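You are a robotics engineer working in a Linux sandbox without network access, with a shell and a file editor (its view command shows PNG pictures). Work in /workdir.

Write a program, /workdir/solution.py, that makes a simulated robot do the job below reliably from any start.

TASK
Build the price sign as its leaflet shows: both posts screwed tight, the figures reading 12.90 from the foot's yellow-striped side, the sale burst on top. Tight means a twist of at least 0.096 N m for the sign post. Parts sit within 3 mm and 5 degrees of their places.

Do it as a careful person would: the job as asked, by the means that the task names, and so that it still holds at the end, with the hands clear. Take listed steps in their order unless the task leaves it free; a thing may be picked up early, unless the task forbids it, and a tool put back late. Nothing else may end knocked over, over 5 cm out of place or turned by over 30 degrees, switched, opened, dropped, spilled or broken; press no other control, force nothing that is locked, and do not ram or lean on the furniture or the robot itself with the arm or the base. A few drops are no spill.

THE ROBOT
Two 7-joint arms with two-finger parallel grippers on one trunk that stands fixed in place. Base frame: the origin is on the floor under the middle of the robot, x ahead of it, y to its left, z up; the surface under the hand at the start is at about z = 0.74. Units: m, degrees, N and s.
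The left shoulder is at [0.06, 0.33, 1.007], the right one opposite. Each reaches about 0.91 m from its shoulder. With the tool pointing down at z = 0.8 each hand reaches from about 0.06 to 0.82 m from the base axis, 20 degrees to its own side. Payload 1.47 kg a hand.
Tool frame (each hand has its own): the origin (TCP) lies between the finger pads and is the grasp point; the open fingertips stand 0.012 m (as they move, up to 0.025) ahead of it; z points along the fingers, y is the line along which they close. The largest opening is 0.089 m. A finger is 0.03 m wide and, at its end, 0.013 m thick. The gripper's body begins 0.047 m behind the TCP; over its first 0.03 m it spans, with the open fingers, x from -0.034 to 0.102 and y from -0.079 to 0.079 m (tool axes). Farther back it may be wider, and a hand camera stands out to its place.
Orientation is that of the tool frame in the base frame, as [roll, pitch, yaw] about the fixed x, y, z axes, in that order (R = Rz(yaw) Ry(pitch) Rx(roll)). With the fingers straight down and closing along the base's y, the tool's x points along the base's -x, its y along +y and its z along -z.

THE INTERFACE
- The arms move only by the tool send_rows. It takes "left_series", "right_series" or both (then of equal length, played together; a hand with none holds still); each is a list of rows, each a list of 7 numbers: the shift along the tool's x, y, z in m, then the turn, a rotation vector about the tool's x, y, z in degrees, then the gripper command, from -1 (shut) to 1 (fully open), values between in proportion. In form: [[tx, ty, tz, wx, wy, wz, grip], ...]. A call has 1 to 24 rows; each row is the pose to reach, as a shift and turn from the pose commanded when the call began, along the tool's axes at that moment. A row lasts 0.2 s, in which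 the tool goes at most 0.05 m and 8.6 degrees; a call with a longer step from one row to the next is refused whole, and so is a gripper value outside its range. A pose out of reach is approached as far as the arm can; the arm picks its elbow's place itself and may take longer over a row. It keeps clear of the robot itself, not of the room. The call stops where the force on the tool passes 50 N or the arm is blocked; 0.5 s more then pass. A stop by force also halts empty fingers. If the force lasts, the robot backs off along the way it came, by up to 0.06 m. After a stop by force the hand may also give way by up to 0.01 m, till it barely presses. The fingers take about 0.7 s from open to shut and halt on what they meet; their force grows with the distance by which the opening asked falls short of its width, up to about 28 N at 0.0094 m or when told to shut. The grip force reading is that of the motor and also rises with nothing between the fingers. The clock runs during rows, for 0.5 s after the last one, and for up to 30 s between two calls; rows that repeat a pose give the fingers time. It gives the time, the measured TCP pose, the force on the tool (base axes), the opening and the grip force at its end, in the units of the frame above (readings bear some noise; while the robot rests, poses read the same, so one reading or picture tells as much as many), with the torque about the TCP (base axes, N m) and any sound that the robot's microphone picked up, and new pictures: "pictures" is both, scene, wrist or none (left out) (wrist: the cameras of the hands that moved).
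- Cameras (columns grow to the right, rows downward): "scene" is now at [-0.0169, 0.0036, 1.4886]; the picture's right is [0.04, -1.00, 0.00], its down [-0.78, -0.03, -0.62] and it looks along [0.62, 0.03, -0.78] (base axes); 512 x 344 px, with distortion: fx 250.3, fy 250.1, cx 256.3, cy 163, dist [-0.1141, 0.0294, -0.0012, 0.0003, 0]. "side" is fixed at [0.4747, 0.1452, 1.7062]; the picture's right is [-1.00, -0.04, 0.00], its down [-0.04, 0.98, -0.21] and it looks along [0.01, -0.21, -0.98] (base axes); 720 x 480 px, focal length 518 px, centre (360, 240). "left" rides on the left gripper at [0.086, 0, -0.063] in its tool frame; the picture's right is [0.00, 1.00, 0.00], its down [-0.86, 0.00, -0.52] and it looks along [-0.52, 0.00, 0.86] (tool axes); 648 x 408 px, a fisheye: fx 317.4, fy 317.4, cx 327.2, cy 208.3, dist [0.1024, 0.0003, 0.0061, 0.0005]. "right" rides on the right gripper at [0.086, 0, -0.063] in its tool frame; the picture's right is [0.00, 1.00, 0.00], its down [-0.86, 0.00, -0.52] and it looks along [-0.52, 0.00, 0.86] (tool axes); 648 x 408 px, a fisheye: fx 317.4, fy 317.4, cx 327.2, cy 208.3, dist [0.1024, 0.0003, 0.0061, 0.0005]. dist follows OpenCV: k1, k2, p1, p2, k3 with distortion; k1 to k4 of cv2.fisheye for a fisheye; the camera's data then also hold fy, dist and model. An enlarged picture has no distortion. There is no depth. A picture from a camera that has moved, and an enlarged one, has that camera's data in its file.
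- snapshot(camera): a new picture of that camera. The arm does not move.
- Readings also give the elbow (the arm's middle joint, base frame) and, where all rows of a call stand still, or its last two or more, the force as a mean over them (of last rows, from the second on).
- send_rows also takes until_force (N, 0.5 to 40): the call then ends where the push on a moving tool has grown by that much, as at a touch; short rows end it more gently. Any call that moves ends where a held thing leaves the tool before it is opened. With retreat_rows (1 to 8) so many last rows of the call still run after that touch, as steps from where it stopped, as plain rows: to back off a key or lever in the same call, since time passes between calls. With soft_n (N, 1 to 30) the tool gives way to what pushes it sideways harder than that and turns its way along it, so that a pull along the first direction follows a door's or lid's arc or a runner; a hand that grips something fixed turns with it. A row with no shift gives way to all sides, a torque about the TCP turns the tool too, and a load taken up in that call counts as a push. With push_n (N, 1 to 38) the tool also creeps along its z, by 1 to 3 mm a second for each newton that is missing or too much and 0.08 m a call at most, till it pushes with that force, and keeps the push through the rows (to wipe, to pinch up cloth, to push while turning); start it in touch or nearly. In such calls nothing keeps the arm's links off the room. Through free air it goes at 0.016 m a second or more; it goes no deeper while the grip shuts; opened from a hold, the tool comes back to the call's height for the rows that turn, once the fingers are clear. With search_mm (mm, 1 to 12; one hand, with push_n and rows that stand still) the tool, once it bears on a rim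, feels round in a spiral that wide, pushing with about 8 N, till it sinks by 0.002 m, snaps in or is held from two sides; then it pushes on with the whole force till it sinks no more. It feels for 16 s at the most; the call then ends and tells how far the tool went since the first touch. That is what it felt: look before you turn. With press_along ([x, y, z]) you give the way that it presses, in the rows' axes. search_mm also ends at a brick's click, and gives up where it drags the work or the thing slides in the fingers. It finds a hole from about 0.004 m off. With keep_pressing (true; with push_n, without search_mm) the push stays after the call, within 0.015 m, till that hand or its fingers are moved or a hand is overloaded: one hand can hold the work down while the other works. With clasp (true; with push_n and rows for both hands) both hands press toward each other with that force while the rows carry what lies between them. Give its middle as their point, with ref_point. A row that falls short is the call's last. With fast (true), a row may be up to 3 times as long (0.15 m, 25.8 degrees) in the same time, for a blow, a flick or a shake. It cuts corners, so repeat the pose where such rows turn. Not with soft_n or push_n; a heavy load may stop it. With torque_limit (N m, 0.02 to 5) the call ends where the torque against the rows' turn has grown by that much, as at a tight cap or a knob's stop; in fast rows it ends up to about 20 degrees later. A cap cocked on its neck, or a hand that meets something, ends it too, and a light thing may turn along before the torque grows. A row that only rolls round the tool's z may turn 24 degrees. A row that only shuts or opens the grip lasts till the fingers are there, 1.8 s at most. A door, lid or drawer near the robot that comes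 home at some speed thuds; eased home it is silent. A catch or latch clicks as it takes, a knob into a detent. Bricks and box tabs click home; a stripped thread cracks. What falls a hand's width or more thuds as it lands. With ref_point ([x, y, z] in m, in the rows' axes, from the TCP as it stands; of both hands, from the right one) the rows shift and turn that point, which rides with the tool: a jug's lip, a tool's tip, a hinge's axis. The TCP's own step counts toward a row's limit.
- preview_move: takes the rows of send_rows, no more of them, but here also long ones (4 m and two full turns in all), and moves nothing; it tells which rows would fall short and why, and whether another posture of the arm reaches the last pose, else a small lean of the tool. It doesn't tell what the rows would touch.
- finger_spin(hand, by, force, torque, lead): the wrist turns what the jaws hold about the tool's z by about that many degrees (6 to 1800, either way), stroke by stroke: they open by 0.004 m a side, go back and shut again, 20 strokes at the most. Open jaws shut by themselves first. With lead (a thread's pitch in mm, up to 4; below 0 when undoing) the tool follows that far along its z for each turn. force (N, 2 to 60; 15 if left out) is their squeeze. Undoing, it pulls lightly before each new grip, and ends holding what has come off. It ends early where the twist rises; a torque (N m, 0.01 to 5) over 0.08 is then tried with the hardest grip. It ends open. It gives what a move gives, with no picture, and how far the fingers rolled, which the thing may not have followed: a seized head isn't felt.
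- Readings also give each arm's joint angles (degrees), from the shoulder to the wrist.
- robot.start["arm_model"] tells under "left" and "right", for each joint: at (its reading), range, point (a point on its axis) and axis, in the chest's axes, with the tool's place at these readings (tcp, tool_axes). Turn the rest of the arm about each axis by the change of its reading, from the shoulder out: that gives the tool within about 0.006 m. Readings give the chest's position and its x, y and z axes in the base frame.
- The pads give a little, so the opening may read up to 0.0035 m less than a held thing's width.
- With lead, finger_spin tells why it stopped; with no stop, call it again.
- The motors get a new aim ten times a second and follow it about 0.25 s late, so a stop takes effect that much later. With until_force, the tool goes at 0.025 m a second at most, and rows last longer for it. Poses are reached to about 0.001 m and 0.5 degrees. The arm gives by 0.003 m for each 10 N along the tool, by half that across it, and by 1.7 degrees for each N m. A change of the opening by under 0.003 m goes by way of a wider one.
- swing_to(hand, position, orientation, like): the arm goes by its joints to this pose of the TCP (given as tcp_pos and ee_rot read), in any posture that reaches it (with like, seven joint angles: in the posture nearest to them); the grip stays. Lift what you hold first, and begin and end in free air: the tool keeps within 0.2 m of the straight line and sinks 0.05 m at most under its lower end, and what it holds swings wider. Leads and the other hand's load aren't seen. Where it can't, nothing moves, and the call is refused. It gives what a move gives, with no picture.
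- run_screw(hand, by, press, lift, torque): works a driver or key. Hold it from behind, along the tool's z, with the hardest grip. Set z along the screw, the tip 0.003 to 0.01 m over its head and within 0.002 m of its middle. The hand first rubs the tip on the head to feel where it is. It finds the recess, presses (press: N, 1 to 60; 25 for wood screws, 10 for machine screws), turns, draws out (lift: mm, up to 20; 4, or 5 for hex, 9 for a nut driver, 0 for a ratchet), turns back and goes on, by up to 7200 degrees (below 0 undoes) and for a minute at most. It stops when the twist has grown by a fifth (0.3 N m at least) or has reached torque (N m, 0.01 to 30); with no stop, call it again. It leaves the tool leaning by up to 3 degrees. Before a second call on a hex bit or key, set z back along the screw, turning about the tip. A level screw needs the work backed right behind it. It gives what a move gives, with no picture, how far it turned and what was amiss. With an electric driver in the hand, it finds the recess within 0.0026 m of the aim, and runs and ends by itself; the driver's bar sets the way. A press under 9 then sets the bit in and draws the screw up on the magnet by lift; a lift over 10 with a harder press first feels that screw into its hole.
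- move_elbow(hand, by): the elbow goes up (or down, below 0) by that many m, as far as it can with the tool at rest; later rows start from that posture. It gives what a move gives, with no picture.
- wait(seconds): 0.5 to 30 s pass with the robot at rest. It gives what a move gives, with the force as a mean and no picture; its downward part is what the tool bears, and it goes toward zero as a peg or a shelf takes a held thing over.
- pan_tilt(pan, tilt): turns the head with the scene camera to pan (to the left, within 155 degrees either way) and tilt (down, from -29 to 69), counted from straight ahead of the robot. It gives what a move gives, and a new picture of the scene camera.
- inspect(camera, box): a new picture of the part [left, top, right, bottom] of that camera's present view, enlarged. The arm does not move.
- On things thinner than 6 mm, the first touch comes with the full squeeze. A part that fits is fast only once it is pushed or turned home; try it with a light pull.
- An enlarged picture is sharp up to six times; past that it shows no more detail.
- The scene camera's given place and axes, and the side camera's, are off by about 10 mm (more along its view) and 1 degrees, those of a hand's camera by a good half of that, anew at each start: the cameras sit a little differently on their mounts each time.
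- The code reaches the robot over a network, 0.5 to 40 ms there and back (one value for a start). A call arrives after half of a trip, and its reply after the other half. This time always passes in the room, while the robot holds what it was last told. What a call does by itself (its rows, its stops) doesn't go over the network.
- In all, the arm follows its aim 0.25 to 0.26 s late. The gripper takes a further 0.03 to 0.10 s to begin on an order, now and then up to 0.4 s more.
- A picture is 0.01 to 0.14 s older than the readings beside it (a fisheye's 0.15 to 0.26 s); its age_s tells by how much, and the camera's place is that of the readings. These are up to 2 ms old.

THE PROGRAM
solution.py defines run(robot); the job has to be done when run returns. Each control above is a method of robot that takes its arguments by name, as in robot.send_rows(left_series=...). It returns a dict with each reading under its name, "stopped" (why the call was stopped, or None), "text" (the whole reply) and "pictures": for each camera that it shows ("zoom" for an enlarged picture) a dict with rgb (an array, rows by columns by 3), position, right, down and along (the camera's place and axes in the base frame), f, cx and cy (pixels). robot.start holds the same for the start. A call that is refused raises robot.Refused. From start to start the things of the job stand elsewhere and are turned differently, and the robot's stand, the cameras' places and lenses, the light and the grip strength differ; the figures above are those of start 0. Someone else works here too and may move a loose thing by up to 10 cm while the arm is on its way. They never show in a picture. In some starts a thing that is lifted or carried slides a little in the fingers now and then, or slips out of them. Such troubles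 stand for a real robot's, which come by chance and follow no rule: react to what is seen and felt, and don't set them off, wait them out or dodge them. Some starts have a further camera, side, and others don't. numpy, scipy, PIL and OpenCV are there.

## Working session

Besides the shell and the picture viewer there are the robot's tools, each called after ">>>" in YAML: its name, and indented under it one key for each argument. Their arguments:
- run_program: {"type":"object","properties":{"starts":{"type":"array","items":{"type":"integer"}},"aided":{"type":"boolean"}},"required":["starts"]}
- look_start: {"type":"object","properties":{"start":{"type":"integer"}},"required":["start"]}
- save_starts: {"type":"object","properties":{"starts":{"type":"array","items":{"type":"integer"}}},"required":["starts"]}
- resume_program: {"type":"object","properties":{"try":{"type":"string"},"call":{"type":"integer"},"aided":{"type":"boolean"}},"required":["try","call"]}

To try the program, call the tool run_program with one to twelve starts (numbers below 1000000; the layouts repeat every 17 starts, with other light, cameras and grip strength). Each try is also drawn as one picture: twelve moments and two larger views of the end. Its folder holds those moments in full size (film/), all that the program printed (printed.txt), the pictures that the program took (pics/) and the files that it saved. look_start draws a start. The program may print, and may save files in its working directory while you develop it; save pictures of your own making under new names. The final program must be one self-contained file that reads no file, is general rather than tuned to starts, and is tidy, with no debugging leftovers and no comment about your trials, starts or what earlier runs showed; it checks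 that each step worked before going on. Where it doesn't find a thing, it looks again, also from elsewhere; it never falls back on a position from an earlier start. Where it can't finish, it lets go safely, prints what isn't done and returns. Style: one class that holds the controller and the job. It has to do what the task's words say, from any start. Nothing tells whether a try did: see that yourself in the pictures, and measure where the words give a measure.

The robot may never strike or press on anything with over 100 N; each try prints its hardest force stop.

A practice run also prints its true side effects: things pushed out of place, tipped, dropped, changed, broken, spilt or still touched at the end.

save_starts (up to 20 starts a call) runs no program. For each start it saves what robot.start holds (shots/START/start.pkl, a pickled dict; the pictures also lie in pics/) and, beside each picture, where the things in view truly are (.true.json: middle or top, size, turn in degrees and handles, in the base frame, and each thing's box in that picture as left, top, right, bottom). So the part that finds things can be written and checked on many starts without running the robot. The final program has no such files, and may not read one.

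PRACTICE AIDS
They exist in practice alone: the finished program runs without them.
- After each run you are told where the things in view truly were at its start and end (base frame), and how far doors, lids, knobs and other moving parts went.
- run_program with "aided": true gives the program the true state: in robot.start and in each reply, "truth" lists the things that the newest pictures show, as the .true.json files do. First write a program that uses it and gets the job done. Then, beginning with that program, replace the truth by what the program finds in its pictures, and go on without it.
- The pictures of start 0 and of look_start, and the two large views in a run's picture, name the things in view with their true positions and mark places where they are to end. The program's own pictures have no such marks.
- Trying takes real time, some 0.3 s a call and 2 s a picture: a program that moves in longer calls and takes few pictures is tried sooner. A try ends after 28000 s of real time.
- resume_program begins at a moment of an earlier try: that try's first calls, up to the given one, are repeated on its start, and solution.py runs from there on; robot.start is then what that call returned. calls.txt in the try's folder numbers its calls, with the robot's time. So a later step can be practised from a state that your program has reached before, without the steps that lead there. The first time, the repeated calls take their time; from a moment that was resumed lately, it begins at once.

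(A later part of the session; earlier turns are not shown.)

```bash
cd /workdir && cat see.py ctl.py
```

```text
from geo import *


# Pictures. A view is an enlarged picture with the pose of its camera.

def tints(rgb):
    """How much each pixel looks like each material, from 0 to 255."""
    logs = np.log(cv2.GaussianBlur(rgb.astype(np.float32), (0, 0), 0.8) + 4)
    warm, sunny, light = logs[..., 0] - logs[..., 1], logs[..., 1] - logs[..., 2], logs.mean(2)
    table = (np.abs(warm - 0.26) < 0.18) & (np.abs(sunny - 0.43) < 0.22)
    if not table.any():
        table = ~table
    warm, sunny, light = (value + usual - np.median(value[table])
                          for value, usual in ((warm, 0.22), (sunny, 0.4), (light, 0)))
    red = ramp(warm, 0.45, 0.85) * ramp(warm - sunny, -0.1, 0.2)
    yellow = ramp(sunny - warm, 0.4, 0.9) * ramp(warm, -0.25, -0.1)
    grey = ramp(warm + sunny, 0.52, 0.22) * ramp(warm, -0.35, -0.2) * ramp(warm, 0.35, 0.2)
    wood = ramp(warm + sunny, 0.3, 0.5) * ramp(sunny, 0.1, 0.25) * ramp(warm, 0, 0.1) * (1 - red) * (1 - yellow)
    pale, dark = grey * ramp(light, -0.5, -0.1), grey * ramp(light, 0.3, -0.1)
    return {name: np.uint8(255 * tint) for name, tint in
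            dict(red=red, yellow=yellow, grey=grey, wood=wood, pale=pale, dark=dark, ink=1 - pale).items()}


def project(view, points):
    local = apply(inverse(view.camera), points)
    return np.clip(view.f * local[..., :2] / np.maximum(local[..., 2:], 1e-3) + view.centre, -2e4, 2e4)


def sample(image, pixels):
    pixels = np.float32(pixels).reshape(len(pixels), -1, 2)
    return np.float32(cv2.remap(image, pixels, None, cv2.INTER_LINEAR)) / 255


def silhouette(shape, pieces):
    mask = np.zeros(shape, np.uint8)
    for pixels in pieces:
        cv2.fillConvexPoly(mask, cv2.convexHull(np.int32(np.round(pixels * 8))), 255, shift=3)
    return mask


def without_lookalikes(view, kind, others):
    """The view with the leaflet, and whatever has the tint of this kind of thing, left out."""
    solids = []
    for other, tint in product(others, kind.looks):
        shown = other.kind.solids[:1] if other.kind is LEAFLET else looks_of(other.kind, other.pose).get(tint, [])
        solids += [apply(other.pose, solid) for solid in shown]
    covered = silhouette(view.free.shape, [project(view, solid) for solid in solids])
    return Record(**dict(vars(view), free=view.free & ~cv2.dilate(covered, np.ones((7, 7)))))


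def behind(eye, points, pose, boxes):
    """Which points lie behind or inside one of the boxes."""
    start = apply(inverse(pose), points)
    way = apply(inverse(pose), eye) - start + 1e-9
    way /= np.linalg.norm(way, axis=1, keepdims=True)
    low, high = ((boxes[:, side] + inset - start[:, None]) / way[:, None] for side, inset in ((0, 5e-4), (1, -5e-4)))
    return (np.maximum(low, high).min(2) > np.maximum(np.minimum(low, high).max(2), 0)).any(1)


def hidden(eye, points, things):
    return np.any([behind(eye, points, thing.pose, thing.kind.boxes) for thing in things], 0)


def outline(view, solids):
    """Points along the solids' outline in the view, with the outward directions in the picture."""
    pieces = [project(view, solid) for solid in solids]
    points, normals = [np.zeros((0, 3))], [np.zeros((0, 2))]
    for solid, pixels in zip(solids, pieces):
        ring = cv2.convexHull(np.float32(pixels), returnPoints=False)[:, 0]
        for first, second in zip(ring, np.roll(ring, -1)):
            way = pixels[second] - pixels[first]
            length = np.hypot(*way)
            if 3 < length < 4000:
                count = int(np.ceil(length / 9))
                points.append(solid[first] + (np.arange(count)[:, None] + 0.5) / count * (solid[second] - solid[first]))
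                normals.append(np.tile(way[::-1] * (1, -1) / length, (count, 1)))
    points, normals = np.vstack(points), np.vstack(normals)
    if len(points):
        outer = sample(silhouette(view.free.shape, pieces), project(view, points) + 2.5 * normals)[:, 0] < 0.3
        points, normals = points[outer], normals[outer]
    return points, normals


def edge_offsets(view, tint, pixels, normals, reach):
    """How far out from each pixel the tint ends, and how clearly."""
    steps = np.arange(-reach - 6, reach + 6.1, 0.5)
    lines = [np.clip(pixels[:, None] + steps[:, None] * normals[:, None] + normals[:, None, ::-1] * (side, -side),
                     0, np.array(view.free.shape[::-1]) - 1) for side in (-1.5, 0, 1.5)]
    share, colour, free = (np.mean([sample(image, line) for line in lines], 0)
                           for image in (view.tints[tint], view.rgb, view.free))
    contrast = (share[:, 7:-17] - share[:, 17:-7]) * free[:, 7:-17] * free[:, 17:-7]
    best = np.argmax(contrast * np.exp(-0.5 * (steps[12:-12] / reach) ** 2), 1)
    change = np.linalg.norm(np.gradient(colour, axis=1), axis=2)
    rows = np.arange(len(pixels))[:, None]
    peak = best + 7 + np.argmax(change[rows, best[:, None] + 7 + np.arange(11)], 1)
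    near = peak[:, None] + np.arange(-4, 5)
    weight = np.maximum(change[rows, near] - 0.4 * change[rows, peak[:, None]], 1e-9)
    return np.average(steps[near], 1, weight), contrast[rows[:, 0], best]


def edges(view, part, others, reach):
    """The visible points of the part's outline, and where the picture has them.

    Each row holds a point, the pixels by which it moves outward for a metre along each axis,
    its offset in pixels and the contrast of the edge found."""
    rows, eye = [np.zeros((0, 8))], view.camera[:3, 3]
    for tint, solids in looks_of(part.kind, part.pose).items():
        points, normals = outline(view, [apply(part.pose, solid) for solid in solids])
        if not len(points):
            continue
        pixels = project(view, points)
        seen = (sample(view.free, pixels)[:, 0] > 0.9) & (points[:, 2] >= TABLE + part.kind.shade)
        unlike = [is_upright(part.pose) and not any(solid is shown for shown in solids) for solid in part.kind.solids]
        seen &= ~hidden(eye, points, [thing for thing in others if thing is not part])
        seen &= ~behind(eye, points, part.pose, part.kind.boxes[unlike])
        if seen.any():
            points, normals, pixels = points[seen], normals[seen], pixels[seen]
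            moves = [project(view, points + step) - pixels for step in 1e-5 * np.eye(3)]
            slope = np.stack([(move * normals).sum(1) for move in moves], 1) / 1e-5
            rows.append(np.column_stack([points, slope, *edge_offsets(view, tint, pixels, normals, reach)]))
    return np.vstack(rows)


def agreement(views, part, others, favour=0.0):
    """The share of the part's visible outline that the views bear out, and the weight of that evidence."""
    found = np.vstack([edges(view, part, others, 2) for view in views])
    borne_out = np.sum(ramp(found[:, 7], 0.1, 0.35) * ramp(np.abs(found[:, 6]), 3.5, 2))
    return borne_out / (len(found) + 3), borne_out - (0.35 - favour) * len(found)


# How many millimetres and degrees a thing is likely to be off: along and about x, y and z.
ON_TABLE = (25, 25, 0, 0, 0, 4)
ANYHOW = (10, 10, 10, 12, 12, 12)
# The turns from which an outline is fitted again if it fits poorly.
TIPS = [turn(*axis * angle) for axis in np.eye(3) for angle in (-25, 25)] + [turn(y=a) for a in (-55, 55, 90)]


def nudge(change):
    return shift(*change[:3] / 1000) @ turn(*change[3:])


def leverage(frame, found):
    """The pixels by which each edge moves for a millimetre along, and a degree about, the frame's axes."""
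    arm, slope = found[:, :3] - frame[:3, 3], found[:, 3:6]
    return np.hstack([slope @ frame[:3, :3] / 1000, np.radians(np.cross(arm, slope) @ frame[:3, :3])])


def adjust(views, parts, others, spread, reaches=(16, 8, 4, 3), pivot=None, mount_spread=(0,) * 6):
    """Moves the parts, and the camera on its mount, till the outlines fit the views. Returns the camera's move.

    The spreads say how many millimetres and degrees each is likely to be off: along and about the pivot's axes,
    or else the base's axes through its middle."""
    spreads = np.r_[np.tile(spread, len(parts)), mount_spread] + 1e-4
    total, mount = np.zeros(len(spreads)), np.eye(4)
    for reach in reaches:
        frames = [shift(*middle_of(part)) if pivot is None else pivot for part in parts]
        slopes, offsets = [], []
        for view, (index, part) in product(views, enumerate(parts)):
            found = edges(view, part, others, reach)
            found = found[found[:, 7] > 0.25]
            slope = np.zeros((len(found), len(parts) + 1, 6))
            slope[:, index], slope[:, -1] = leverage(frames[index], found), -leverage(view.camera, found)
            slopes.append(slope.reshape(-1, len(spreads)))
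            offsets.append(found[:, 6])
        slopes, offsets, step = np.vstack(slopes), np.concatenate(offsets), np.zeros(len(spreads))
        for scale in reach * np.array([1, 0.5, 0.3, 0.2, 0.2]):
            weighted = 0.3 * slopes.T / (scale ** 2 + (offsets - slopes @ step) ** 2)
            stiffness = weighted @ slopes + np.diag(spreads ** -2)
            step = np.linalg.solve(stiffness, weighted @ offsets - total / spreads ** 2)
        total += step
        *moves, camera_move = (nudge(change) for change in step.reshape(-1, 6))
        for part, frame, move in zip(parts, frames, moves):
            part.pose = frame @ move @ inverse(frame) @ part.pose
        for view in views:
            view.camera = view.camera @ camera_move
        mount = mount @ camera_move
    return mount


def search(views, kind, poses, radius, step, count=1):
    """Slides the poses, which differ by their yaw, as far as the radius; returns the best (score, pose) pairs."""
    looks, span, ring = looks_of(kind, poses[0]), int(radius / step), np.ones((7, 7), np.uint8)
    corners = np.vstack([solid for solids in looks.values() for solid in solids])
    placed = np.vstack([apply(pose, corners) for pose in poses])
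    middle = placed.mean(0)
    half = span + int(1.5 * np.linalg.norm(placed - middle, axis=1).max() / step) + 6
    grid = middle + step * np.dstack([*np.mgrid[-half:half + 1, -half:half + 1][::-1], np.zeros((2 * half + 1,) * 2)])
    scores = np.zeros((len(poses), len(looks), 2 * span + 1, 2 * span + 1), np.float32)
    for view in views:
        eye, pixels = view.camera[:3, 3], project(view, grid)
        free = sample(view.free, pixels)
        for layer, (tint, solids) in enumerate(looks.items()):
            share = sample(view.tints[tint], pixels) * free
            doubt = share + 0.4 * (1 - free)
            for score, pose in zip(scores[:, layer], poses):
                rays = [apply(pose, solid) - eye for solid in solids]
                hits = [eye + ray * (middle[2] - eye[2]) / np.minimum(ray[:, 2:], -0.01) for ray in rays]
                pieces = [(hit - middle)[:, :2] / step + half for hit in hits]
                low = np.clip(np.int32(np.vstack(pieces).min(0)) - 4, span, 2 * half - span - 1)
                high = np.clip(np.int32(np.vstack(pieces).max(0)) + 6, low + 1, 2 * half - span + 1)
                window = np.s_[low[1] - span:high[1] + span, low[0] - span:high[0] + span]
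                inner = silhouette((high - low)[::-1], [piece - low for piece in pieces])
                for image, mask, sign in ((share, inner, 1), (doubt, cv2.dilate(inner, ring) - inner, -1)):
                    score += sign * cv2.matchTemplate(image[window], np.float32(mask / (mask.sum() + 1)), cv2.TM_CCORR)
    scores = np.maximum(scores / len(views), 0).prod(1) ** (1 / len(looks))
    best, results = scores.max(0), []
    for _ in range(count):
        row, column = np.unravel_index(best.argmax(), best.shape)
        pose = shift((column - span) * step, (row - span) * step) @ poses[scores[:, row, column].argmax()]
        results.append((best[row, column], pose))
        cv2.circle(best, (int(column), int(row)), int(0.03 / step), -1, -1)
    return results


def legibility(views, pose, figure, others):
    """How well the front of a tile at that pose shows the figure: up to 1, and middling if no view shows the front."""
    across, up = np.meshgrid(np.arange(-13, 14), np.arange(17, 54))
    stroke = 4 * np.int32(STROKES[figure]) - (-54, 66)
    ink = cv2.polylines(np.zeros((4 * 37, 4 * 27), np.uint8), [stroke], False, 255, 18)
    ink = cv2.resize(ink, (27, 37), interpolation=cv2.INTER_AREA).ravel()
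    face, scores = np.column_stack([across.ravel(), np.full(across.size, -2.3), up.ravel()]) / 1000, []
    for view in views:
        eye, points = view.camera[:3, 3], apply(pose, face)
        sight = apply(inverse(pose), eye) - TILE.middle
        seen = (sample(view.free, project(view, points))[:, 0] > 0.9) & ~hidden(eye, points, others)
        if -sight[1] < 0.25 * np.linalg.norm(sight) or seen.mean() < 0.55:
            continue
        for x, z in product((-0.0015, 0, 0.0015), repeat=2):
            light = sample(view.rgb, project(view, apply(pose, face[seen] + (x, 0, z))))[:, 0].sum(1)
            contrast = light.std() / light.mean()
            scores.append(-np.corrcoef(light, ink[seen])[0, 1] * ramp(contrast, 0.1, 0.25) if contrast > 0.1 else 0)
    return max(scores, default=0.4)
from see import *


class Controller:
    def __init__(self, robot):
        self.robot = robot
        self.now = robot.start
        chest = np.array(self.now["chest position"])
        self.arms = {hand: Record(
            at=np.array(model["at"]), range=np.array(model["range"]), points=model["point"] + chest,
            axes=model["axis"] / np.linalg.norm(model["axis"], axis=1, keepdims=True), tcp=model["tcp"] + chest,
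            tool=Rotation.from_matrix(np.transpose(model["tool_axes"])).as_matrix())
            for hand, model in robot.start["arm_model"].items()}
        self.lenses = {camera: Record(
            f=picture["f"], centre=np.array([picture["cx"], picture["cy"]]), size=picture["rgb"].shape[1::-1])
            for camera, picture in robot.start["pictures"].items()}
        self.mounts = {camera: np.eye(4) for camera in ("scene", *HANDS)}
        self.opening = dict.fromkeys(HANDS, FULL_OPENING)
        self.shunned = {hand: [] for hand in HANDS}
        self.hand, self.load, self.head, self.overview = HANDS[0], None, None, None
        self.things, self.steps, self.past_slides = [], [], []
        self.within_reach, self.knocks = False, 0

    # Moving the arms

    def call(self, name, **arguments):
        reply = getattr(self.robot, name)(**arguments)
        if "left_tcp_pos" in reply:
            self.now = reply
        if self.load:
            part = self.load.part
            part.pose = self.tool() @ inverse(self.load.grasp)
            if abs(self.reading("gripper_width") - self.load.width) > 0.003:
                part.pose, part.lost, self.load = set_on(part.kind, part.pose, TABLE), True, None
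                raise Mishap(f"the {part.kind.name} slipped out of the fingers")
        return reply

    def reading(self, name, hand=None):
        return np.array(self.now[f"{hand or self.hand}_{name}"])

    def tool(self, hand=None):
        pose = shift(*self.reading("tcp_pos", hand))
        pose[:3, :3] = Rotation.from_euler("xyz", self.reading("ee_rot", hand), degrees=True).as_matrix()
        return pose

    def rows(self, path, **options):
        """Sends the poses as rows; returns why the call was stopped, if it was."""
        back, grip = inverse(self.tool()), 2 * self.opening[self.hand] / FULL_OPENING - 1
        series = [[float(v) for v in (*(back @ pose)[:3, 3], *turn_of(back @ pose), grip)] for pose in path]
        return self.call("send_rows", **{self.hand + "_series": series}, **options)["stopped"]

    def line(self, goal, step=0.02, **options):
        """Goes straight to the goal; returns why it was stopped, if it was."""
        path = between(self.tool(), goal, step) + [goal]
        for first in range(0, len(path), 24):
            stage = path[first:first + 24]
            if stopped := self.rows(stage, **options):
                return stopped
            if not is_near(self.tool(), stage[-1], 0.025, 1.5):
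                return "out of reach"
        return None

    def rise(self, height):
        self.line(shift(z=height) @ self.tool(), 0.01)

    def settle(self, goal):
        """Goes straight to the goal and takes out what error is left."""
        for _ in range(3):
            if not is_near(self.tool(), goal, 0.0006, 0.5):
                self.line(goal, 0.012)
        if not is_near(self.tool(), goal, 0.005, 3):
            self.shunned[self.hand].append((goal, 3))
            raise Mishap(f"the {self.hand} hand did not get there")

    def jaws(self, opening):
        self.opening[self.hand] = min(opening, FULL_OPENING)
        self.rows([self.tool()] * 2)
        return self.reading("gripper_width")

    def swing_to(self, pose, angles):
        """Swings to the pose, in the posture nearest to the angles; returns what stopped it, if anything."""
        orientation = Rotation.from_matrix(pose[:3, :3]).as_euler("xyz", degrees=True).tolist()
        return self.call("swing_to", hand=self.hand, position=pose[:3, 3].tolist(), orientation=orientation,
                         like=angles.tolist())["stopped"]

    def swing(self, goal):
        """Goes to the goal by the joints, in two halves if need be; returns whether it got there."""
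        arm, start, before = self.arms[self.hand], self.tool(), self.reading("joint angles")
        angles = arm_solve(arm, goal[None])[0][0]
        halfway = (angles + before) / 2
        for stages in ([(goal, angles)], [(arm_chain(arm, halfway[None])[2][0], halfway), (goal, angles)]):
            with suppress(self.robot.Refused):
                if not any(self.swing_to(*stage) for stage in stages):
                    return not self.rows([self.tool()])
                self.knocks += 1
                self.swing_to(start, before)
                break
        if self.knocks > 2:
            raise Unfinished("the arms keep meeting something unseen")
        return False

    def room(self, angles):
        """For each posture, the least room round the working arm and its load."""
        return np.min(self.clearance(self.hand, angles, self.opening[self.hand], load=self.load), 0)

    def perches(self, pose):
        """The pose itself, and poses over it between which and it the hand has a free straight way."""
        arm, found = self.arms[self.hand], []
        inward = (arm.points[0] - pose[:3, 3]) * (1, 1, 0)
        for rise, share in ((0, 0), (0.04, 0), (0.09, 0.03), (0.15, 0.066), (0.06, 0.15)):
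            top = shift(*inward * share) @ shift(z=rise) @ pose
            angles, spare = arm_solve(arm, np.array([pose, *between(pose, top, 0.01)]))
            rooms = self.room(angles)
            if not rise or spare[-1] >= 0 and rooms.min() > min(0.004, rooms[0] - 0.002):
                found.append(Record(pose=top, angles=angles[-1], detour=rise + share, room=rooms[0]))
        return found

    def routes(self, goal):
        """Ways to rise, swing over and come down to the goal, the plainest first, with the room that each spares."""
        arm, starts, ends = self.arms[self.hand], self.perches(self.tool()), self.perches(goal)
        starts[0].angles = self.reading("joint angles")
        needed = min(0.01, starts[0].room - 0.002, ends[0].room - 0.002)
        pairs = sorted(product(starts, ends), key=lambda pair: pair[0].detour + pair[1].detour)
        for arch, (first, last) in product((0, 0.1, 0.2), pairs):
            crest = shift(z=arch) @ arm_chain(arm, (first.angles + last.angles)[None] / 2)[2]
            over, spare = arm_solve(arm, crest)
            if not arch or spare[0] >= 0:
                postures = [first.angles, *over[:bool(arch)], last.angles]
                arc = np.vstack([np.linspace(*leg, 60) for leg in zip(postures, postures[1:])])
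                swings = [*crest[:bool(arch)], last.pose]
                yield Record(first=first, last=last, swings=swings, spare=self.room(arc).min() - needed)

    def travel(self, goal):
        """Takes the hand to the goal, over the things on the table; returns whether it got there."""
        best = None
        for route in self.routes(goal):
            if route.spare > (best.spare + 0.002 if best else 0):
                best = route
                if best.spare > 0.015:
                    break
        if best:
            if best.first.detour:
                self.line(best.first.pose)
            if all(self.swing(pose) for pose in best.swings) and best.last.detour and self.line(goal, until_force=8):
                self.line(best.last.pose)
        self.log("  route", best and (round(best.first.detour, 2), len(best.swings), round(best.last.detour, 2), round(best.spare * 1000)))
        if is_near(self.tool(), goal, 0.015, 6):
            return True
        self.shunned[self.hand].append((goal, 10))
        return False

    def reach(self, goal):
        if not self.travel(goal):
            raise Mishap(f"the {self.hand} hand did not get there")

    def rest_pose(self, hand):
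        side = 1 if hand == "left" else -1
        return hand_pose((0.25, 0.36 * side, 1.08), -120 * side)

    def park(self):
        if gap(self.tool(), self.rest_pose(self.hand))[0] > 0.02:
            self.reach(self.rest_pose(self.hand))

    def use(self, hand):
        """Makes this the working hand, unless the other one holds a part; the other one gets out of the way."""
        if hand != self.hand and not self.load:
            self.park()
            self.hand = hand

    # Room and reach

    def nearer_hand(self, point):
        return min(HANDS, key=lambda hand: np.linalg.norm(self.arms[hand].points[0] - point))

    def others(self, *parts):
        """The things whose places are known, without these."""
        return [thing for thing in self.things if not thing.lost and not any(thing is part for part in parts)]

    def distances(self, points, without=(), table=True):
        """Distance of each point from the table and the things on it."""
        nearest = points[..., 2] - TABLE if table else np.full(points.shape[:-1], np.inf)
        for thing in self.others(*without, self.load and self.load.part):
            near = np.linalg.norm(points - middle_of(thing), axis=-1) < thing.kind.radius + 0.11
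            local = apply(inverse(thing.pose), points[near])[:, None]
            beyond = np.maximum(thing.kind.boxes[:, 0] - local, local - thing.kind.boxes[:, 1])
            nearest[near] = np.minimum(nearest[near], np.linalg.norm(np.maximum(beyond, 0), axis=-1).min(1))
        return nearest

    def outside(self, points):
        """How far each point lies outside the outline round all the things on the table."""
        ways = rod(1, 0, 0)[::2].T
        corners = np.vstack([apply(thing.pose, thing.kind.solids[0]) for thing in self.others()])
        return (points @ ways - (corners @ ways).max(0)).max(-1)

    def clearance(self, hand, angles, opening, target=None, load=None):
        """For each posture, the room round the fingers and their load, and round the hand and arm."""
        joints, _, tools = arm_chain(self.arms[hand], angles)
        fingers, body = hand_spheres(opening)
        if load:
            corners = apply(inverse(load.grasp), load.part.kind.corners)
            fingers = np.vstack([fingers, np.c_[corners, np.zeros(len(corners))]])
        near, far = apply_each(tools, fingers[:, :3]), apply_each(tools, body[:, :3])
        share = np.linspace(0, 1, 6)[:, None]
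        forearm = joints[:, 3:4] * (1 - share) + joints[:, 5:6] * share
        round_fingers = (self.distances(near, [target]) - fingers[:, 3]).min(1)
        round_hand = (np.minimum(self.distances(far), far[..., 0] - TRUNK_FRONT) - body[:, 3]).min(1)
        return round_fingers, np.minimum(round_hand, self.distances(forearm).min(1) - 0.07)

    def strain(self, hand, poses, opening, target=None, margin=0.0, load=None):
        """What it costs to put the tool at each pose: endless where it is out of reach or would collide."""
        angles, spare = arm_solve(self.arms[hand], poses)
        cost, reached = np.full(len(poses), np.inf), spare > 0
        if reached.any():
            fingers, body = np.array(self.clearance(hand, angles[reached], opening, target, load)) - margin
            tight = ramp(fingers, 0.004, 0) + 2 * ramp(body, 0.03, 0) ** 2 + ramp(spare[reached], 25, 0) ** 2
            cost[reached] = np.where((fingers > 0) & (body > 0.002), tight, np.inf)
        for pose, penalty in self.shunned[hand]:
            cost[alike(poses, pose, 0.03)] += penalty
        return np.where(cost < 20, cost, np.inf)
```

```bash
cd /workdir && cat geo.py; cat slid.py devjob.py
```

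```text
"""Builds the price sign: two posts, the rail, the figures 12.90 and the sale burst."""
from contextlib import suppress
from itertools import product

import cv2
import numpy as np
from scipy.optimize import linear_sum_assignment
from scipy.spatial.transform import Rotation

TABLE = 0.74
TRUNK_FRONT = 0.14
FULL_OPENING = 0.089
FINGERTIP = 0.025
HANDS = ("left", "right")


class Record:
    """A few named values."""

    def __init__(self, **values):
        self.__dict__.update(values)


class Mishap(Exception):
    """A step went wrong; it can be tried again."""


class Unfinished(Exception):
    """The job cannot go on."""


# Poses are 4 x 4 matrices; lengths are in metres and angles in degrees.

inverse = np.linalg.inv


def shift(x=0.0, y=0.0, z=0.0):
    pose = np.eye(4)
    pose[:3, 3] = x, y, z
    return pose


def turn(x=0.0, y=0.0, z=0.0):
    pose = np.eye(4)
    pose[:3, :3] = Rotation.from_rotvec([x, y, z], degrees=True).as_matrix()
    return pose


def apply(pose, points):
    return np.asarray(points) @ pose[:3, :3].T + pose[:3, 3]


def apply_each(poses, points):
    return points @ poses[:, :3, :3].transpose(0, 2, 1) + poses[:, None, :3, 3]


def turn_of(pose):
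    return Rotation.from_matrix(pose[:3, :3]).as_rotvec(degrees=True)


def yaw_of(pose):
    return np.degrees(np.arctan2(pose[1, 0], pose[0, 0]))


def gap(first, second):
    """Distance and angle between two poses."""
    step = inverse(first) @ second
    return np.linalg.norm(step[:3, 3]), np.linalg.norm(turn_of(step))


def is_near(first, second, distance, angle):
    return np.less(gap(first, second), (distance, angle)).all()


def spacing(poses, pose):
    """How far each of the poses is from this one."""
    return np.linalg.norm(poses[:, :3, 3] - pose[:3, 3], axis=1)


def alike(poses, pose, distance):
    """Which of the poses are within the distance of this one, and turned nearly as it is."""
    return (spacing(poses, pose) < distance) & ((poses * pose)[:, :3, :3].sum((1, 2)) > 2.95)


def unit(vectors):
    return vectors / np.linalg.norm(vectors, axis=-1, keepdims=True)


def ramp(value, low, high):
    return np.clip((value - low) / (high - low), 0, 1)


def between(start, goal, step):
    """Poses on the straight way to the goal, at most a row apart."""
    way, swing = goal[:3, 3] - start[:3, 3], turn_of(inverse(start) @ goal)
    count = int(np.ceil(max(1, np.linalg.norm(way) / step, np.linalg.norm(swing) / 7)))
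    return [shift(*way * t) @ start @ turn(*swing * t) for t in np.arange(1, count + 1) / count]


def other_hand(hand):
    return HANDS[hand == "left"]


def hand_pose(point, azimuth, lean=0.0):
    """Fingers down at the point, the camera towards the azimuth, the body leaning to that side."""
    return shift(*point) @ turn(z=azimuth) @ turn(x=180) @ turn(y=-lean)


HAND_CAMERA = shift(0.086, 0, -0.063) @ turn(y=-31.1) @ turn(z=90)


def view_pose(point, azimuth, elevation, distance):
    """The tool pose at which the hand's camera looks at the point."""
    pose = hand_pose(point, azimuth, 58.9 - elevation)
    camera = pose @ HAND_CAMERA
    return shift(*(point - camera[:3, 2] * distance - camera[:3, 3])) @ pose


def fingertip(opening):
    """How far the fingertips stand ahead of the tool's origin; they swing back as they open."""
    return FINGERTIP - 2.7 * max(0, opening - 0.02) ** 2


def hand_spheres(opening):
    """Balls (x, y, z, radius) in the tool frame that fill the fingers, and the rest of the hand."""
    tip = fingertip(opening)
    finger = [(0.0125, 0.003, 0.003, 0.003), (0.0125, 0.003, 0.012, 0.003), (0.0125, 0.003, 0.025, 0.003),
              (0.009, 0.007, 0.017, 0.007), (0.009, 0.007, 0.032, 0.007), (0.007, 0.01, 0.047, 0.009)]
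    fingers = [(i * x, j * (opening / 2 + y), tip - z, r) for x, y, z, r in finger for i in (-1, 0, 1) for j in (-1, 1)]
    halves = [(0, opening / 2 + 0.022, tip - 0.063, 0.011), (0, 0.072, -0.056, 0.012), (0, 0.076, -0.072, 0.013),
              (0.012, 0.034, -0.064, 0.019), (-0.012, 0.034, -0.064, 0.019), (0, 0.018, -0.1, 0.037)]
    body = [(x, j * y, z, r) for x, y, z, r in halves for j in (-1, 1)]
    body += [(0.012, 0, -0.064, 0.019), (-0.012, 0, -0.064, 0.019), (-0.04, 0, -0.103, 0.028), (0.09, 0, -0.08, 0.027),
             (0.055, 0, -0.105, 0.015), (0, 0, -0.155, 0.055), (0, 0, -0.21, 0.06)]
    return np.array(fingers), np.array(body)


def arm_chain(arm, angles):
    """For each set of joint angles: the joints' points, their axes and the tool pose."""
    rotation, offset = np.tile(np.eye(3), (len(angles), 1, 1)), np.zeros((len(angles), 3))
    points, axes = [], []
    for point, axis, change in zip(arm.points, arm.axes, np.radians(angles - arm.at).T):
        points.append(rotation @ point + offset)
        axes.append(rotation @ axis)
        rotation = rotation @ Rotation.from_rotvec(change[:, None] * axis).as_matrix()
        offset = points[-1] - rotation @ point
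    tool = np.tile(np.eye(4), (len(angles), 1, 1))
    tool[:, :3, :3], tool[:, :3, 3] = rotation @ arm.tool, rotation @ arm.tcp + offset
    return np.stack(points, 1), np.stack(axes, 1), tool


def arm_solve(arm, poses):
    """Joint angles with the elbow up for each tool pose, and the degrees left to the nearest limit."""
    goal, goal_z = poses[:, :3, 3], poses[:, :3, 2]
    way = goal - 0.25 * goal_z - arm.points[0]
    angles = np.tile([0.0, 25.0, -20.0, 95.0, 0.0, 70.0, 0.0], (len(poses), 1))
    angles[:, 0] = arm.axes[0][2] * np.degrees(np.arctan2(way[:, 1], way[:, 0])) + 20
    free = [0, 1, 3, 4, 5]
    for _ in range(16):
        points, axes, tool = arm_chain(arm, angles)
        tcp, z = tool[:, :3, 3], tool[:, :3, 2]
        error = np.hstack([goal - tcp, 0.2 * (goal_z - z)])
        slope = np.dstack([np.cross(axes, tcp[:, None] - points), 0.2 * np.cross(axes, z[:, None])])[:, free]
        step = np.linalg.solve(slope @ slope.transpose(0, 2, 1) + 2e-4 * np.eye(5), slope @ error[..., None])[..., 0]
        angles[:, free] += np.degrees(step / np.maximum(1, np.abs(step).max(1, keepdims=True) / 0.35))
        angles[:, 3] = np.maximum(angles[:, 3], 30)
    x, goal_x = tool[:, :3, 0], poses[:, :3, 0]
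    angles[:, 6] = np.degrees(np.arctan2((np.cross(x, goal_x) * axes[:, 6]).sum(1), (x * goal_x).sum(1)))
    spare = np.minimum(np.minimum(angles - arm.range[:, 0], arm.range[:, 1] - angles).min(1) - 8, angles[:, 3] - 38)
    return angles, np.where(np.abs(error).max(1) < 1e-3, spare, -1)


# The things. Each has its origin under its middle, x along its width and its front towards -y.

UPRIGHT, FLAT = np.eye(4), turn(x=90)


def block(length, width, bottom, top, x=0.0, y=0.0):
    return np.array(list(product((x - length / 2, x + length / 2), (y - width / 2, y + width / 2), (bottom, top))))


def rod(radius, bottom, top, x=0.0):
    angles = np.radians(range(0, 360, 30))
    return np.array([(x + radius * np.cos(a), radius * np.sin(a), z) for a in angles for z in (bottom, top)])


def star():
    """The burst's head: its core and its twelve spikes."""
    angles = np.radians(range(0, 360, 15))
    reach = np.tile([1, 0.76], 12)
    rim = np.c_[0.056 * reach * np.cos(angles), 0.0952 + 0.0338 * reach * np.sin(angles)]
    pieces = [rim[1::2]] + [rim[[i - 1, i, i + 1]] for i in range(0, 24, 2)]
    return [np.array([(x, y, z) for x, z in piece for y in (-0.002, 0.002)]) for piece in pieces]


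def pinch(tip, azimuth, lean, width=0.0):
    """A grasp with the fingertips at that point of the part."""
    return hand_pose(tip, azimuth, lean) @ shift(z=-fingertip(width))


def side_grasps(azimuth, heights, beyond, width, leans, frame=UPRIGHT):
    """Slanting grasps for a part that has fallen over; the fingertips' corners reach so far beyond its middle."""
    grasps = []
    for side, height, lean, sign in product((azimuth, azimuth + 180), heights, leans, (-1, 1)):
        corner = 0.0125 * abs(np.cos(np.radians(lean))) + 0.003 * (1 - np.sin(np.radians(lean)))
        tip = apply(turn(z=side), (sign * (corner - beyond), 0, height))
        pose = frame @ pinch(tip, side, sign * lean, width)
        grasps.append(Record(pose=pose, width=width, opening=width + 0.008, firm=False))
    return grasps


# The fingers, shut on a thin part, and the rest of the hand, in the tool frame.
SHUT_HAND = [block(0.032, 0.034, -0.047, 0.026), block(0.16, 0.17, -0.27, -0.04, 0.04)]

# Poses in which the shut fingertips, or their lower corner, press on the origin.
PRESSES = np.array([hand_pose((0, 0, 0), azimuth, lean) @ shift(-0.015 * np.sign(lean), 0, -FINGERTIP)
                    for azimuth, lean in product(range(0, 360, 20), (0, -20, 20, -35, 35, -50, 50, -65, 65, -75, 75))])


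def top_grasps(poses, width, slack=0.016, firm=True):
    return [Record(pose=pose, width=width, opening=width + slack, firm=firm) for pose in poses]


def kind_of(name, solids, looks, attitudes=(UPRIGHT,), **traits):
    """A kind of thing: the convex solids it fills, those that show in each tint, and the ways it can stand or lie.

    Its other traits: how deep it sits in a socket (depth), by how many degrees it rocks there (play), the turns with
    which it fits its seat (turns) and that leave its outline the same (flips), the height under which its outline
    is lost in shadow (shade), the share of the outline that has to be seen (least_share), its centre of mass (weight)
    and how far its flat side reaches round that (face)."""
    corners = np.vstack(solids)
    middle = (corners.min(0) + corners.max(0)) / 2
    boxes = np.array([(solid.min(0), solid.max(0)) for solid in solids])
    grid = product(*(np.linspace(low, high, int((high - low) / 0.015) + 2) for low, high in zip(*boxes[0])))
    usual = dict(shade=-1.0, fallen_looks=looks, least_share=0.42, weight=middle, face=0.004, play=0.0,
                 flips=[UPRIGHT, turn(z=180)], grasps=[])
    return Record(
        **{**usual, **traits}, name=name, solids=solids, looks=looks, corners=corners, middle=middle, boxes=boxes,
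        radius=np.linalg.norm(corners - middle, axis=1).max(),
        marks=np.unique(np.vstack([list(grid), corners]).round(4), axis=0),
        attitudes=[shift(*-apply(way, middle)[:2], -apply(way, corners)[:, 2].min()) @ way for way in attitudes])


def is_upright(pose):
    return pose[2, 2] > 0.7


def looks_of(kind, pose):
    return kind.looks if is_upright(pose) else kind.fallen_looks


def middle_of(thing):
    return apply(thing.pose, thing.kind.middle)


STUDS = (-0.06, 0.06)
SOCKETS = dict(zip("1290", (-0.0787, -0.034, 0.034, 0.0787)))
PEGS = (-0.04, 0.04)
RACK_SLOTS = 0.067 * (np.arange(6) - 2.5)
FOOT_TOP, POST_BODY, THREAD, SOCKET_FLOOR, HOLDER_FLOOR = 0.017, 0.07, 0.004, 0.015, 0.008
FOOT_TRAIL = 0.135
HOVER = 0.03
RAISING = (40, 50, 60, 70, 80)

FOOT = kind_of(
    "foot", [block(0.199, 0.09, 0, 0.016)] + [block(0.008, 0.008, 0, 0.029, x) for x in STUDS],
    dict(dark=[block(0.199, 0.0776, 0, 0.016, y=0.0058)],
         yellow=[block(0.184, 0.012, 0.016, 0.0165, y=-0.039), block(0.184, 0.0003, 0.0075, 0.0165, y=-0.045)]),
    shade=0.006, flips=[UPRIGHT])

POST_SOLIDS = [rod(0.01, 0, POST_BODY), rod(0.004, POST_BODY, 0.083)]
# The part of a lying post that mirrors the ceiling.
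POST_GLEAM = [rod(0.0079, 0.0005, 0.0695, 0.0032), rod(0.0032, POST_BODY, 0.082, 0.0013)]
POST = kind_of(
    "post", POST_SOLIDS, dict(pale=[rod(0.01, POST_BODY - 0.0004, POST_BODY)]), (UPRIGHT, turn(y=-90)),
    fallen_looks=dict(pale=POST_GLEAM), depth=0.012, turns=range(0, 360, 30),
    grasps=top_grasps([pinch((0, 0, 0.02), a, 0) for a in range(0, 360, 30)], 0.02)
    + side_grasps(0, [0.038], 0.008, 0.02, RAISING)
    + side_grasps(0, [0.012, 0.035, 0.058], 0.003, 0.02, (60, 90, 120)))

RAIL_SOLIDS = [block(0.2035, 0.0216, 0, 0.017), block(0.0193, 0.0113, 0.017, 0.039)]
RAIL_SOLIDS += [block(0.0425, 0.0112, 0.017, 0.0295, x) for x in SOCKETS.values()]
RAIL = kind_of(
    "rail", RAIL_SOLIDS, dict(red=RAIL_SOLIDS), (UPRIGHT, FLAT),
    depth=0.013, turns=(0, 180), weight=np.array([0, 0, 0.01]),
    grasps=top_grasps([pinch((0, 0, 0.019 + 0.016 * abs(np.sin(np.radians(lean)))), a, lean)
                       for a in (0, 180) for lean in (0, 12, -12, -24, -36)], 0.0115)
    + top_grasps([pinch((x, 0, 0.019), a, 0) for x in (-0.034, 0.034) for a in (0, 180)], 0.0112, 0.01, firm=False)
    + side_grasps(90, [0.0435], 0.009, 0.0193, (62, 70, 78)))

TILE_SOLIDS = [block(0.036, 0.0045, 0, 0.056)]
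TILE = kind_of(
    "tile", TILE_SOLIDS, dict(pale=TILE_SOLIDS), (UPRIGHT, FLAT, turn(y=90)),
    depth=0.015, turns=(0,), play=2.0, face=0.013,
    flips=[turn(z=a) @ way for a in (0, 180) for way in (UPRIGHT, shift(z=0.056) @ turn(y=180))],
    grasps=top_grasps([pinch((0, 0, 0.0185 + abs(lean) / 4000), a, lean)
                       for a in (0, 180) for lean in (0, 12, -12, 24, -24, -36)], 0.0045)
    + top_grasps([pinch((0, 0, 0.031), a, lean) @ shift(z=0.006)
                  for a in (0, 180) for lean in (-130, -90, -50, 50, 90, 130)], 0.0045, 0.01, firm=False)
    + side_grasps(90, [0.033], 0.0018, 0.036, RAISING) + side_grasps(90, [0.023], 0.0018, 0.036, (120, 130, 140))
    + side_grasps(90, [0.008, 0.028, 0.048], 0.0012, 0.036, [90])
    + side_grasps(90, [0], 0.0012, 0.056, (45, 65, 90, 115, 135), shift(z=0.028) @ turn(y=90)))

BURST_SOLIDS = [block(0.012, 0.004, 0, 0.07)] + star()
BURST = kind_of(
    "burst", BURST_SOLIDS, dict(yellow=BURST_SOLIDS), (UPRIGHT, FLAT, turn(y=68)),
    depth=0.025, turns=(0, 180), play=2.5, weight=np.array([0, 0, 0.089]), face=0.022,
    grasps=top_grasps([pinch((0, 0, 0.094), a, lean) @ shift(z=0.02 - abs(lean) / 2000)
                       for a in (0, 180) for lean in (0, 15, -15, -23, -30, -35, -40, -50, -60)], 0.004, 0.026)
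    + side_grasps(90, [0.045], 0.0016, 0.012, RAISING + (90, 105, 120, 135))
    + side_grasps(90, [0.025], 0.0012, 0.012, (90, 120)))

RACK_SOLIDS = [block(0.41, 0.03, 0, HOLDER_FLOOR)] + [block(0.044, 0.013, 0, 0.023, x) for x in RACK_SLOTS]
HOLDER_SOLIDS = [block(0.13, 0.05, 0, HOLDER_FLOOR)] + [block(0.008, 0.008, 0, 0.02, x) for x in PEGS]
STAND_SOLIDS = [block(0.06, 0.04, 0, HOLDER_FLOOR), block(0.026, 0.018, 0, 0.034)]
RACK = kind_of("tile rack", RACK_SOLIDS, {})
HOLDER = kind_of("post holder", HOLDER_SOLIDS, {})
STAND = kind_of("burst stand", STAND_SOLIDS, {})

# The three holders are found by the parts that stand in them.
RACKED_TILES = [block(0.036, 0.0045, 0.02, 0.064, x) for x in RACK_SLOTS]
PEGGED_POSTS = [solid + (x, 0, HOLDER_FLOOR) for solid in POST_SOLIDS for x in PEGS]
POST_SHOULDERS = [rod(0.01, 0.0776, 0.078, x) for x in PEGS]
STANDING_BURST = [solid + (0, 0, HOLDER_FLOOR) for solid in BURST_SOLIDS]
FULL_RACK = kind_of("row of tiles", RACK_SOLIDS + RACKED_TILES, dict(pale=RACKED_TILES))
FULL_HOLDER = kind_of("pair of posts", HOLDER_SOLIDS + PEGGED_POSTS, dict(pale=POST_SHOULDERS), least_share=0.56)
FULL_STAND = kind_of("burst in its stand", STAND_SOLIDS + STANDING_BURST, dict(yellow=STANDING_BURST), play=BURST.play)

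OUT_OF_BOUNDS = block(1.6, 0.6, -0.3, 0.7, y=0.3)  # all that lies behind the leaflet's plane
LEAFLET = kind_of("leaflet", [block(0.43, 0.02, -0.01, 0.3, y=0.01), OUT_OF_BOUNDS],
                  dict(pale=[block(0.42, 0, 0, 0.03)], ink=[block(0.135, 0, 0.03, 0.092, 0.125)]), flips=[UPRIGHT])
LEAFLET.attitudes = [turn(x=-27)]

# The centre lines of the printed figures, in millimetres across and up the tile.
STROKES = {
    "0": [(0, 49), (5, 47), (8, 41), (8, 29), (5, 23), (0, 21), (-5, 23), (-8, 29), (-8, 41), (-5, 47), (0, 49)],
    "1": [(-5, 44), (1, 49), (1, 21)],
    "2": [(-7, 44), (-4, 48), (0, 49), (5, 47), (7, 42), (5, 36), (-8, 21), (8, 21)],
    "5": [(7, 49), (-6, 49), (-7, 37), (0, 39), (6, 36), (8, 30), (5, 23), (0, 21), (-7, 24)],
    "7": [(-8, 49), (8, 49), (-2, 21)],
    "9": [(8, 41), (5, 35), (0, 33), (-5, 35), (-8, 41), (-5, 47), (0, 49), (5, 47), (8, 41),
          (8, 28), (5, 23), (0, 21), (-6, 24)],
}


def sits(kind, pose, place):
    """Whether a part with this measured pose is in that place."""
    step = inverse(place) @ pose
    angle = np.degrees(np.arccos(min(1, step[2, 2]))) if kind is POST else np.linalg.norm(turn_of(step))
    return np.hypot(*step[:2, 3]) < 0.004 and abs(apply(step, kind.middle)[2] - kind.middle[2]) < 0.0035 and angle < 6


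def unrolled(pose):
    """A fallen post's pose with its x axis on top."""
    return pose if is_upright(pose) else pose @ turn(z=np.degrees(np.arctan2(pose[2, 1], pose[2, 0])))


def set_on(kind, pose, height):
    """The pose raised or lowered till the thing's lowest corner is at that height."""
    return shift(z=height - apply(pose, kind.corners)[:, 2].min()) @ pose


def laid_level(kind, pose):
    """The pose turned about the thing's middle till its steepest axis is plumb."""
    axis = pose[:3, np.argmax(np.abs(pose[2, :3]))]
    middle = apply(pose, kind.middle)
    return shift(*middle) @ turn(*np.degrees(np.cross(axis * np.sign(axis[2]), (0, 0, 1)))) @ shift(*-middle) @ pose


def levelled(kind, pose):
    """The pose set level on the table, a holder's plate or the foot, if it nearly is so."""
    level = laid_level(kind, pose)
    for height in (0, HOLDER_FLOOR, 0.016):
        resting = set_on(kind, level, TABLE + height)
        if np.linalg.norm(apply(resting, kind.corners) - apply(pose, kind.corners), axis=1).max() < 0.005:
            return resting
    return None
"""practice harness: the whole job, with some parts gripped too high and askew, as if they had slid"""
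from devjob import *
class Slid(Dev):
    def lay_out(s):
        super().lay_out(); n=int(os.getcwd().split('start')[-1]); s.rng=np.random.default_rng(n)
        s.toslide=[s.steps[3+k] for k in s.rng.choice(4,3,replace=False)]+[s.burst]
    def grip(s,thing,grasp_at,width,opening):
        if any(p is thing for p in s.toslide) and is_upright(thing.pose):
            s.toslide=[p for p in s.toslide if p is not thing]; rng=s.rng
            dz=rng.uniform(.012,.030); a=rng.normal(0,6) if thing.kind is TILE else rng.normal(0,3); dx=rng.normal(0,.001)
            pad=shift(z=FINGERTIP-.01); at=grasp_at
            grasp_at=lambda:shift(z=dz)@at()@pad@turn(y=a)@shift(x=dx)@inverse(pad)
            s.log('SLID',nm(thing),'%.0f mm %.0f deg'%(dz*1000,a))
        return super().grip(thing,grasp_at,width,opening)
    def work(s):
        if s.ncall>1100: raise Unfinished('harness limit')
        return super().work()
"""Development wrapper: logs, compares with the truth when there is one, and keeps the vision inputs."""
import os
os.environ['OMP_NUM_THREADS']='1'
from job import *
import job,pickle,time,traceback,copy
cv2.setNumThreads(1)
np.set_printoptions(precision=1,suppress=True,linewidth=200)
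NAMES={'5':'five','9':'nine','1':'one','0':'zero','7':'seven','2':'two'}
KEY={'foot':'sign foot','rail':'figure rail','post':'sign post','burst':'sale burst'}
def nm(t): return t.kind.name+getattr(t,'figure','')
def pz(p): return f"{(p[:3,3]*1000).round(1)} yaw {yaw_of(p):.1f} z{p[2,:3].round(2).tolist()}"
def mixin(Base):
  class Dev(Base):
    def __init__(s,robot):
        s.f=open('log.txt','w'); s.fresh=[]; s.ncall=0; s.nsnap=0; s.lastviews=[]; super().__init__(robot)
    def log(s,*a): print(f"{s.now['t']:.0f} c{s.ncall} [{time.process_time():.0f}]",*a,file=s.f,flush=True)
    def call(s,name,**a):
        rb=s.robot
        class P:
            Refused=rb.Refused
            def __getattr__(p,n):
                def f(**k):
                    s.ncall+=1
                    try: r=getattr(rb,n)(**k)
                    except rb.Refused as e: s.log('  ! REFUSED',n,str(e)[:200]); raise
                    if r.get('pictures'): s.fresh=r.get('truth') or []
                    extra=[l[:150] for l in r['text'].split('\n') if not l.startswith(('t:','left','right','chest','head')) and 'as much as was asked' not in l and not l.startswith(('stops so far','force stops'))]
                    if n not in('inspect','snapshot','pan_tilt') and extra: s.log('  !',n,extra)
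                    return r
                return f
        s.robot=P()
        try: return super().call(name,**a)
        finally: s.robot=rb
    def vs(s,t,pose=None):
        pose=t.pose if pose is None else pose
        k=f'figure {NAMES[t.figure]} tile' if t.kind is TILE and hasattr(t,'figure') else KEY.get(t.kind.name)
        c=[x for x in s.fresh if x['name']==k]
        if not c: return ''
        m=apply(pose,t.kind.middle); x=min(c,key=lambda x:np.linalg.norm(x['centre']-m)); d=(m-x['centre'])*1000
        if abs(pose[2,2])>.9: d=d@turn(z=yaw_of(pose))[:3,:3]
        sym=360 if t.kind in(TILE,FOOT) else 180
        dy=0 if t.kind is POST else (yaw_of(pose)-x['yaw']+sym/2)%sym-sym/2
        return f"| err {d} {dy:.1f} tilt {x['tilt']} z{x['foot_top_z']}"+(' <<<<<' if np.linalg.norm(d)>2.5 else '')
    def snap(s,tag,views,thing):
        s.nsnap+=1; os.makedirs('snap',exist_ok=True)
        vv=[Record(jpg=cv2.imencode('.png',v.rgb)[1],free=cv2.imencode('.png',v.free)[1],camera=v.camera,f=v.f,centre=v.centre) for v in views]
        st={k:v for k,v in s.__dict__.items() if k not in('robot','f','now','lastviews','overview','rng')}
        st['now']={k:v for k,v in s.now.items() if k!='pictures'}
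        pickle.dump(dict(tag=tag,views=vv,thing=thing,state=st),open(f'snap/{s.nsnap:03d}_{tag}_{nm(thing).replace(" ","")}.pkl','wb')); return s.nsnap
    def view(s,*a):
        v=super().view(*a); s.lastviews.append(v); return v
    def traced(s,tag,thing,f):
        s.lastviews=[]; before=(thing.pose,thing.lost,s.load and s.load.grasp); r=f(); after=(thing.pose,thing.lost,s.load and s.load.grasp)
        thing.pose,thing.lost=before[:2]
        if s.load: s.load.grasp=before[2]
        n=s.snap(tag,s.lastviews,thing)
        thing.pose,thing.lost=after[:2]
        if s.load: s.load.grasp=after[2]
        return r,n
    def spot(s,t,*a):
        super().spot(t,*a); s.log('spot',nm(t),pz(t.pose),s.vs(t))
    def survey(s,*a):
        try: return super().survey(*a)
        except Exception as e: s.log('MISHAP survey',repr(e)); raise
    def calibrate(s,h):
        def f():
            try: return super(Dev,s).calibrate(h)
            except Mishap as e: return e
        v,n=s.traced('cal',s.foot,f); m=s.mounts[h]
        if isinstance(v,Mishap): s.log('cal',n,'FAILED',[round(float(agreement(s.lastviews,t,s.others())[0]),2) for t in(s.foot,s.rail,s.rack)],s.vs(s.foot),s.vs(s.rail)); raise v
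        s.log('cal',n,h,len(v),m[:3,3]*1000,turn_of(m).round(2).tolist(),[round(float(agreement(v,t,s.others())[0]),2) for t in(s.foot,s.rail,s.rack)],s.vs(s.foot),s.vs(s.rail)); return v
    def read_rack(s,v):
        s.snap('rack',v,s.rack)
        r=super().read_rack(v); s.log('rack',{f:(round(apply(inverse(s.rack.pose),p[:3,3])[0]/.067+2.5),round(float(legibility(v,p,f,s.others())),2)) for f,p in r.items()},'head',s.mounts['scene'][:3,3]*1000,turn_of(s.mounts['scene'])); return r
    def examine(s,t):
        r,n=s.traced('exam',t,lambda:super(Dev,s).examine(t))
        s.log('exam',n,nm(t),s.hand[0],r,len(s.lastviews),'share %.2f'%agreement(s.lastviews,t,s.others(t))[0] if s.lastviews else '',pz(t.pose),s.vs(t)); return r
    def glance(s,t):
        p=t.pose; r,n=s.traced('conf',t,lambda:super(Dev,s).glance(t))
        s.log('conf',n,nm(t),'None' if r>.62 else 'LOW','share %.2f'%r,'moved %.1f %.1f'%(gap(p,t.pose)[0]*1000,gap(p,t.pose)[1]),s.vs(t)); return r
    def best_slide(s,t,o):
        m=super().best_slide(t,o); s.log('SLIDE',nm(t),m and ('lead',m.lead),m and (m.hand,m.way*1000,'lean %.0f'%np.degrees(np.arccos(-m.press[2,2]))),'from',middle_of(t)*1000); return m
    def travel(s,g):
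        r=super().travel(g)
        if not r: s.log('  UNREACHED',s.hand,pz(g),s.reading('joint angles'),arm_solve(s.arms[s.hand],g[None])[0][0])
        return r
    def likely(s,t,g,*a):
        r=super().likely(t,g,*a); s.log('likely',nm(t),[(round(float(next(x[0] for x in g if x[1] is p)),2),(apply(p,t.kind.middle)*1000).round().astype(int).tolist()) for p in r]); return r
    def gauge(s,c=''):
        t=s.load.part; g=s.load.grasp; r,n=s.traced('gauge',t,lambda:super(Dev,s).gauge()); d=g@inverse(s.load.grasp); p=s.tool()@inverse(s.load.grasp)
        s.log('gauge',n,nm(t),c,r,'share %.2f'%agreement(s.lastviews,Record(kind=t.kind,pose=p),s.others(t))[0],d[:3,3]*1000,turn_of(d),s.vs(t,p)); return r
    def gauge_from_side(s):
        t=s.load.part; g=s.load.first; r,n=s.traced('side',t,lambda:super(Dev,s).gauge_from_side()); d=g@inverse(s.load.grasp); p=s.tool()@inverse(s.load.grasp)
        s.log('gauge',n,nm(t),'SIDE',len(s.lastviews),r,'share %.2f'%(agreement(s.lastviews,Record(kind=t.kind,pose=p),s.others(t)+[s.arm_in_the_way()])[0] if s.lastviews else 0),d[:3,3]*1000,turn_of(d),s.vs(t,p),'mine %.1f'%np.degrees(np.arccos(min(1,p[2,2])))); return r
    def take(s,t,m):
        s.log('TAKE',nm(t),m.hand,'cost %.1f'%m.cost,'final' if m.final else 'rest '+pz(m.goal),'firm' if m.grasp.firm else 'side','lean %.0f'%np.degrees(np.arccos(min(1,-m.grasp.pose[2,2])))); super().take(t,m)
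    def jaws(s,o):
        w=super().jaws(o)
        if o==0: s.log('  shut',w,s.reading('wrist_force'))
        return w
    def line(s,g,*a,**k):
        r=super().line(g,*a,**k)
        if r and 'until_force' in k: s.log('  touch %.1f above aim'%(1000*(s.tool()[2,3]-g[2,3])))
        return r
    def lower(s,t,m,p):
        g=p@s.load.grasp; r=super().lower(t,m,p); s.log('  lower',nm(t),r,'off',(s.tool()-g)[:3,3]@p[:3,:3]*1000); return r
    def check(s,t):
        r=super().check(t)
        if t.placed: s.log('PLACED',nm(t))
        return r
    def best_pull(s):
        p=super().best_pull(); s.log('PULL',s.hardship(s.foot.pose),s.stretch(s.foot.pose),p and (p.hand,p.way*1000,p.blocked,round(p.cost,1))); return p
    def go(s,f):
        try: f()
        except Exception as e: s.log('EXC',traceback.format_exc()); print('EXC',repr(e))
        s.log('END',[nm(p) for p in s.steps if not p.placed])
  return Dev
Dev=mixin(Job)
```

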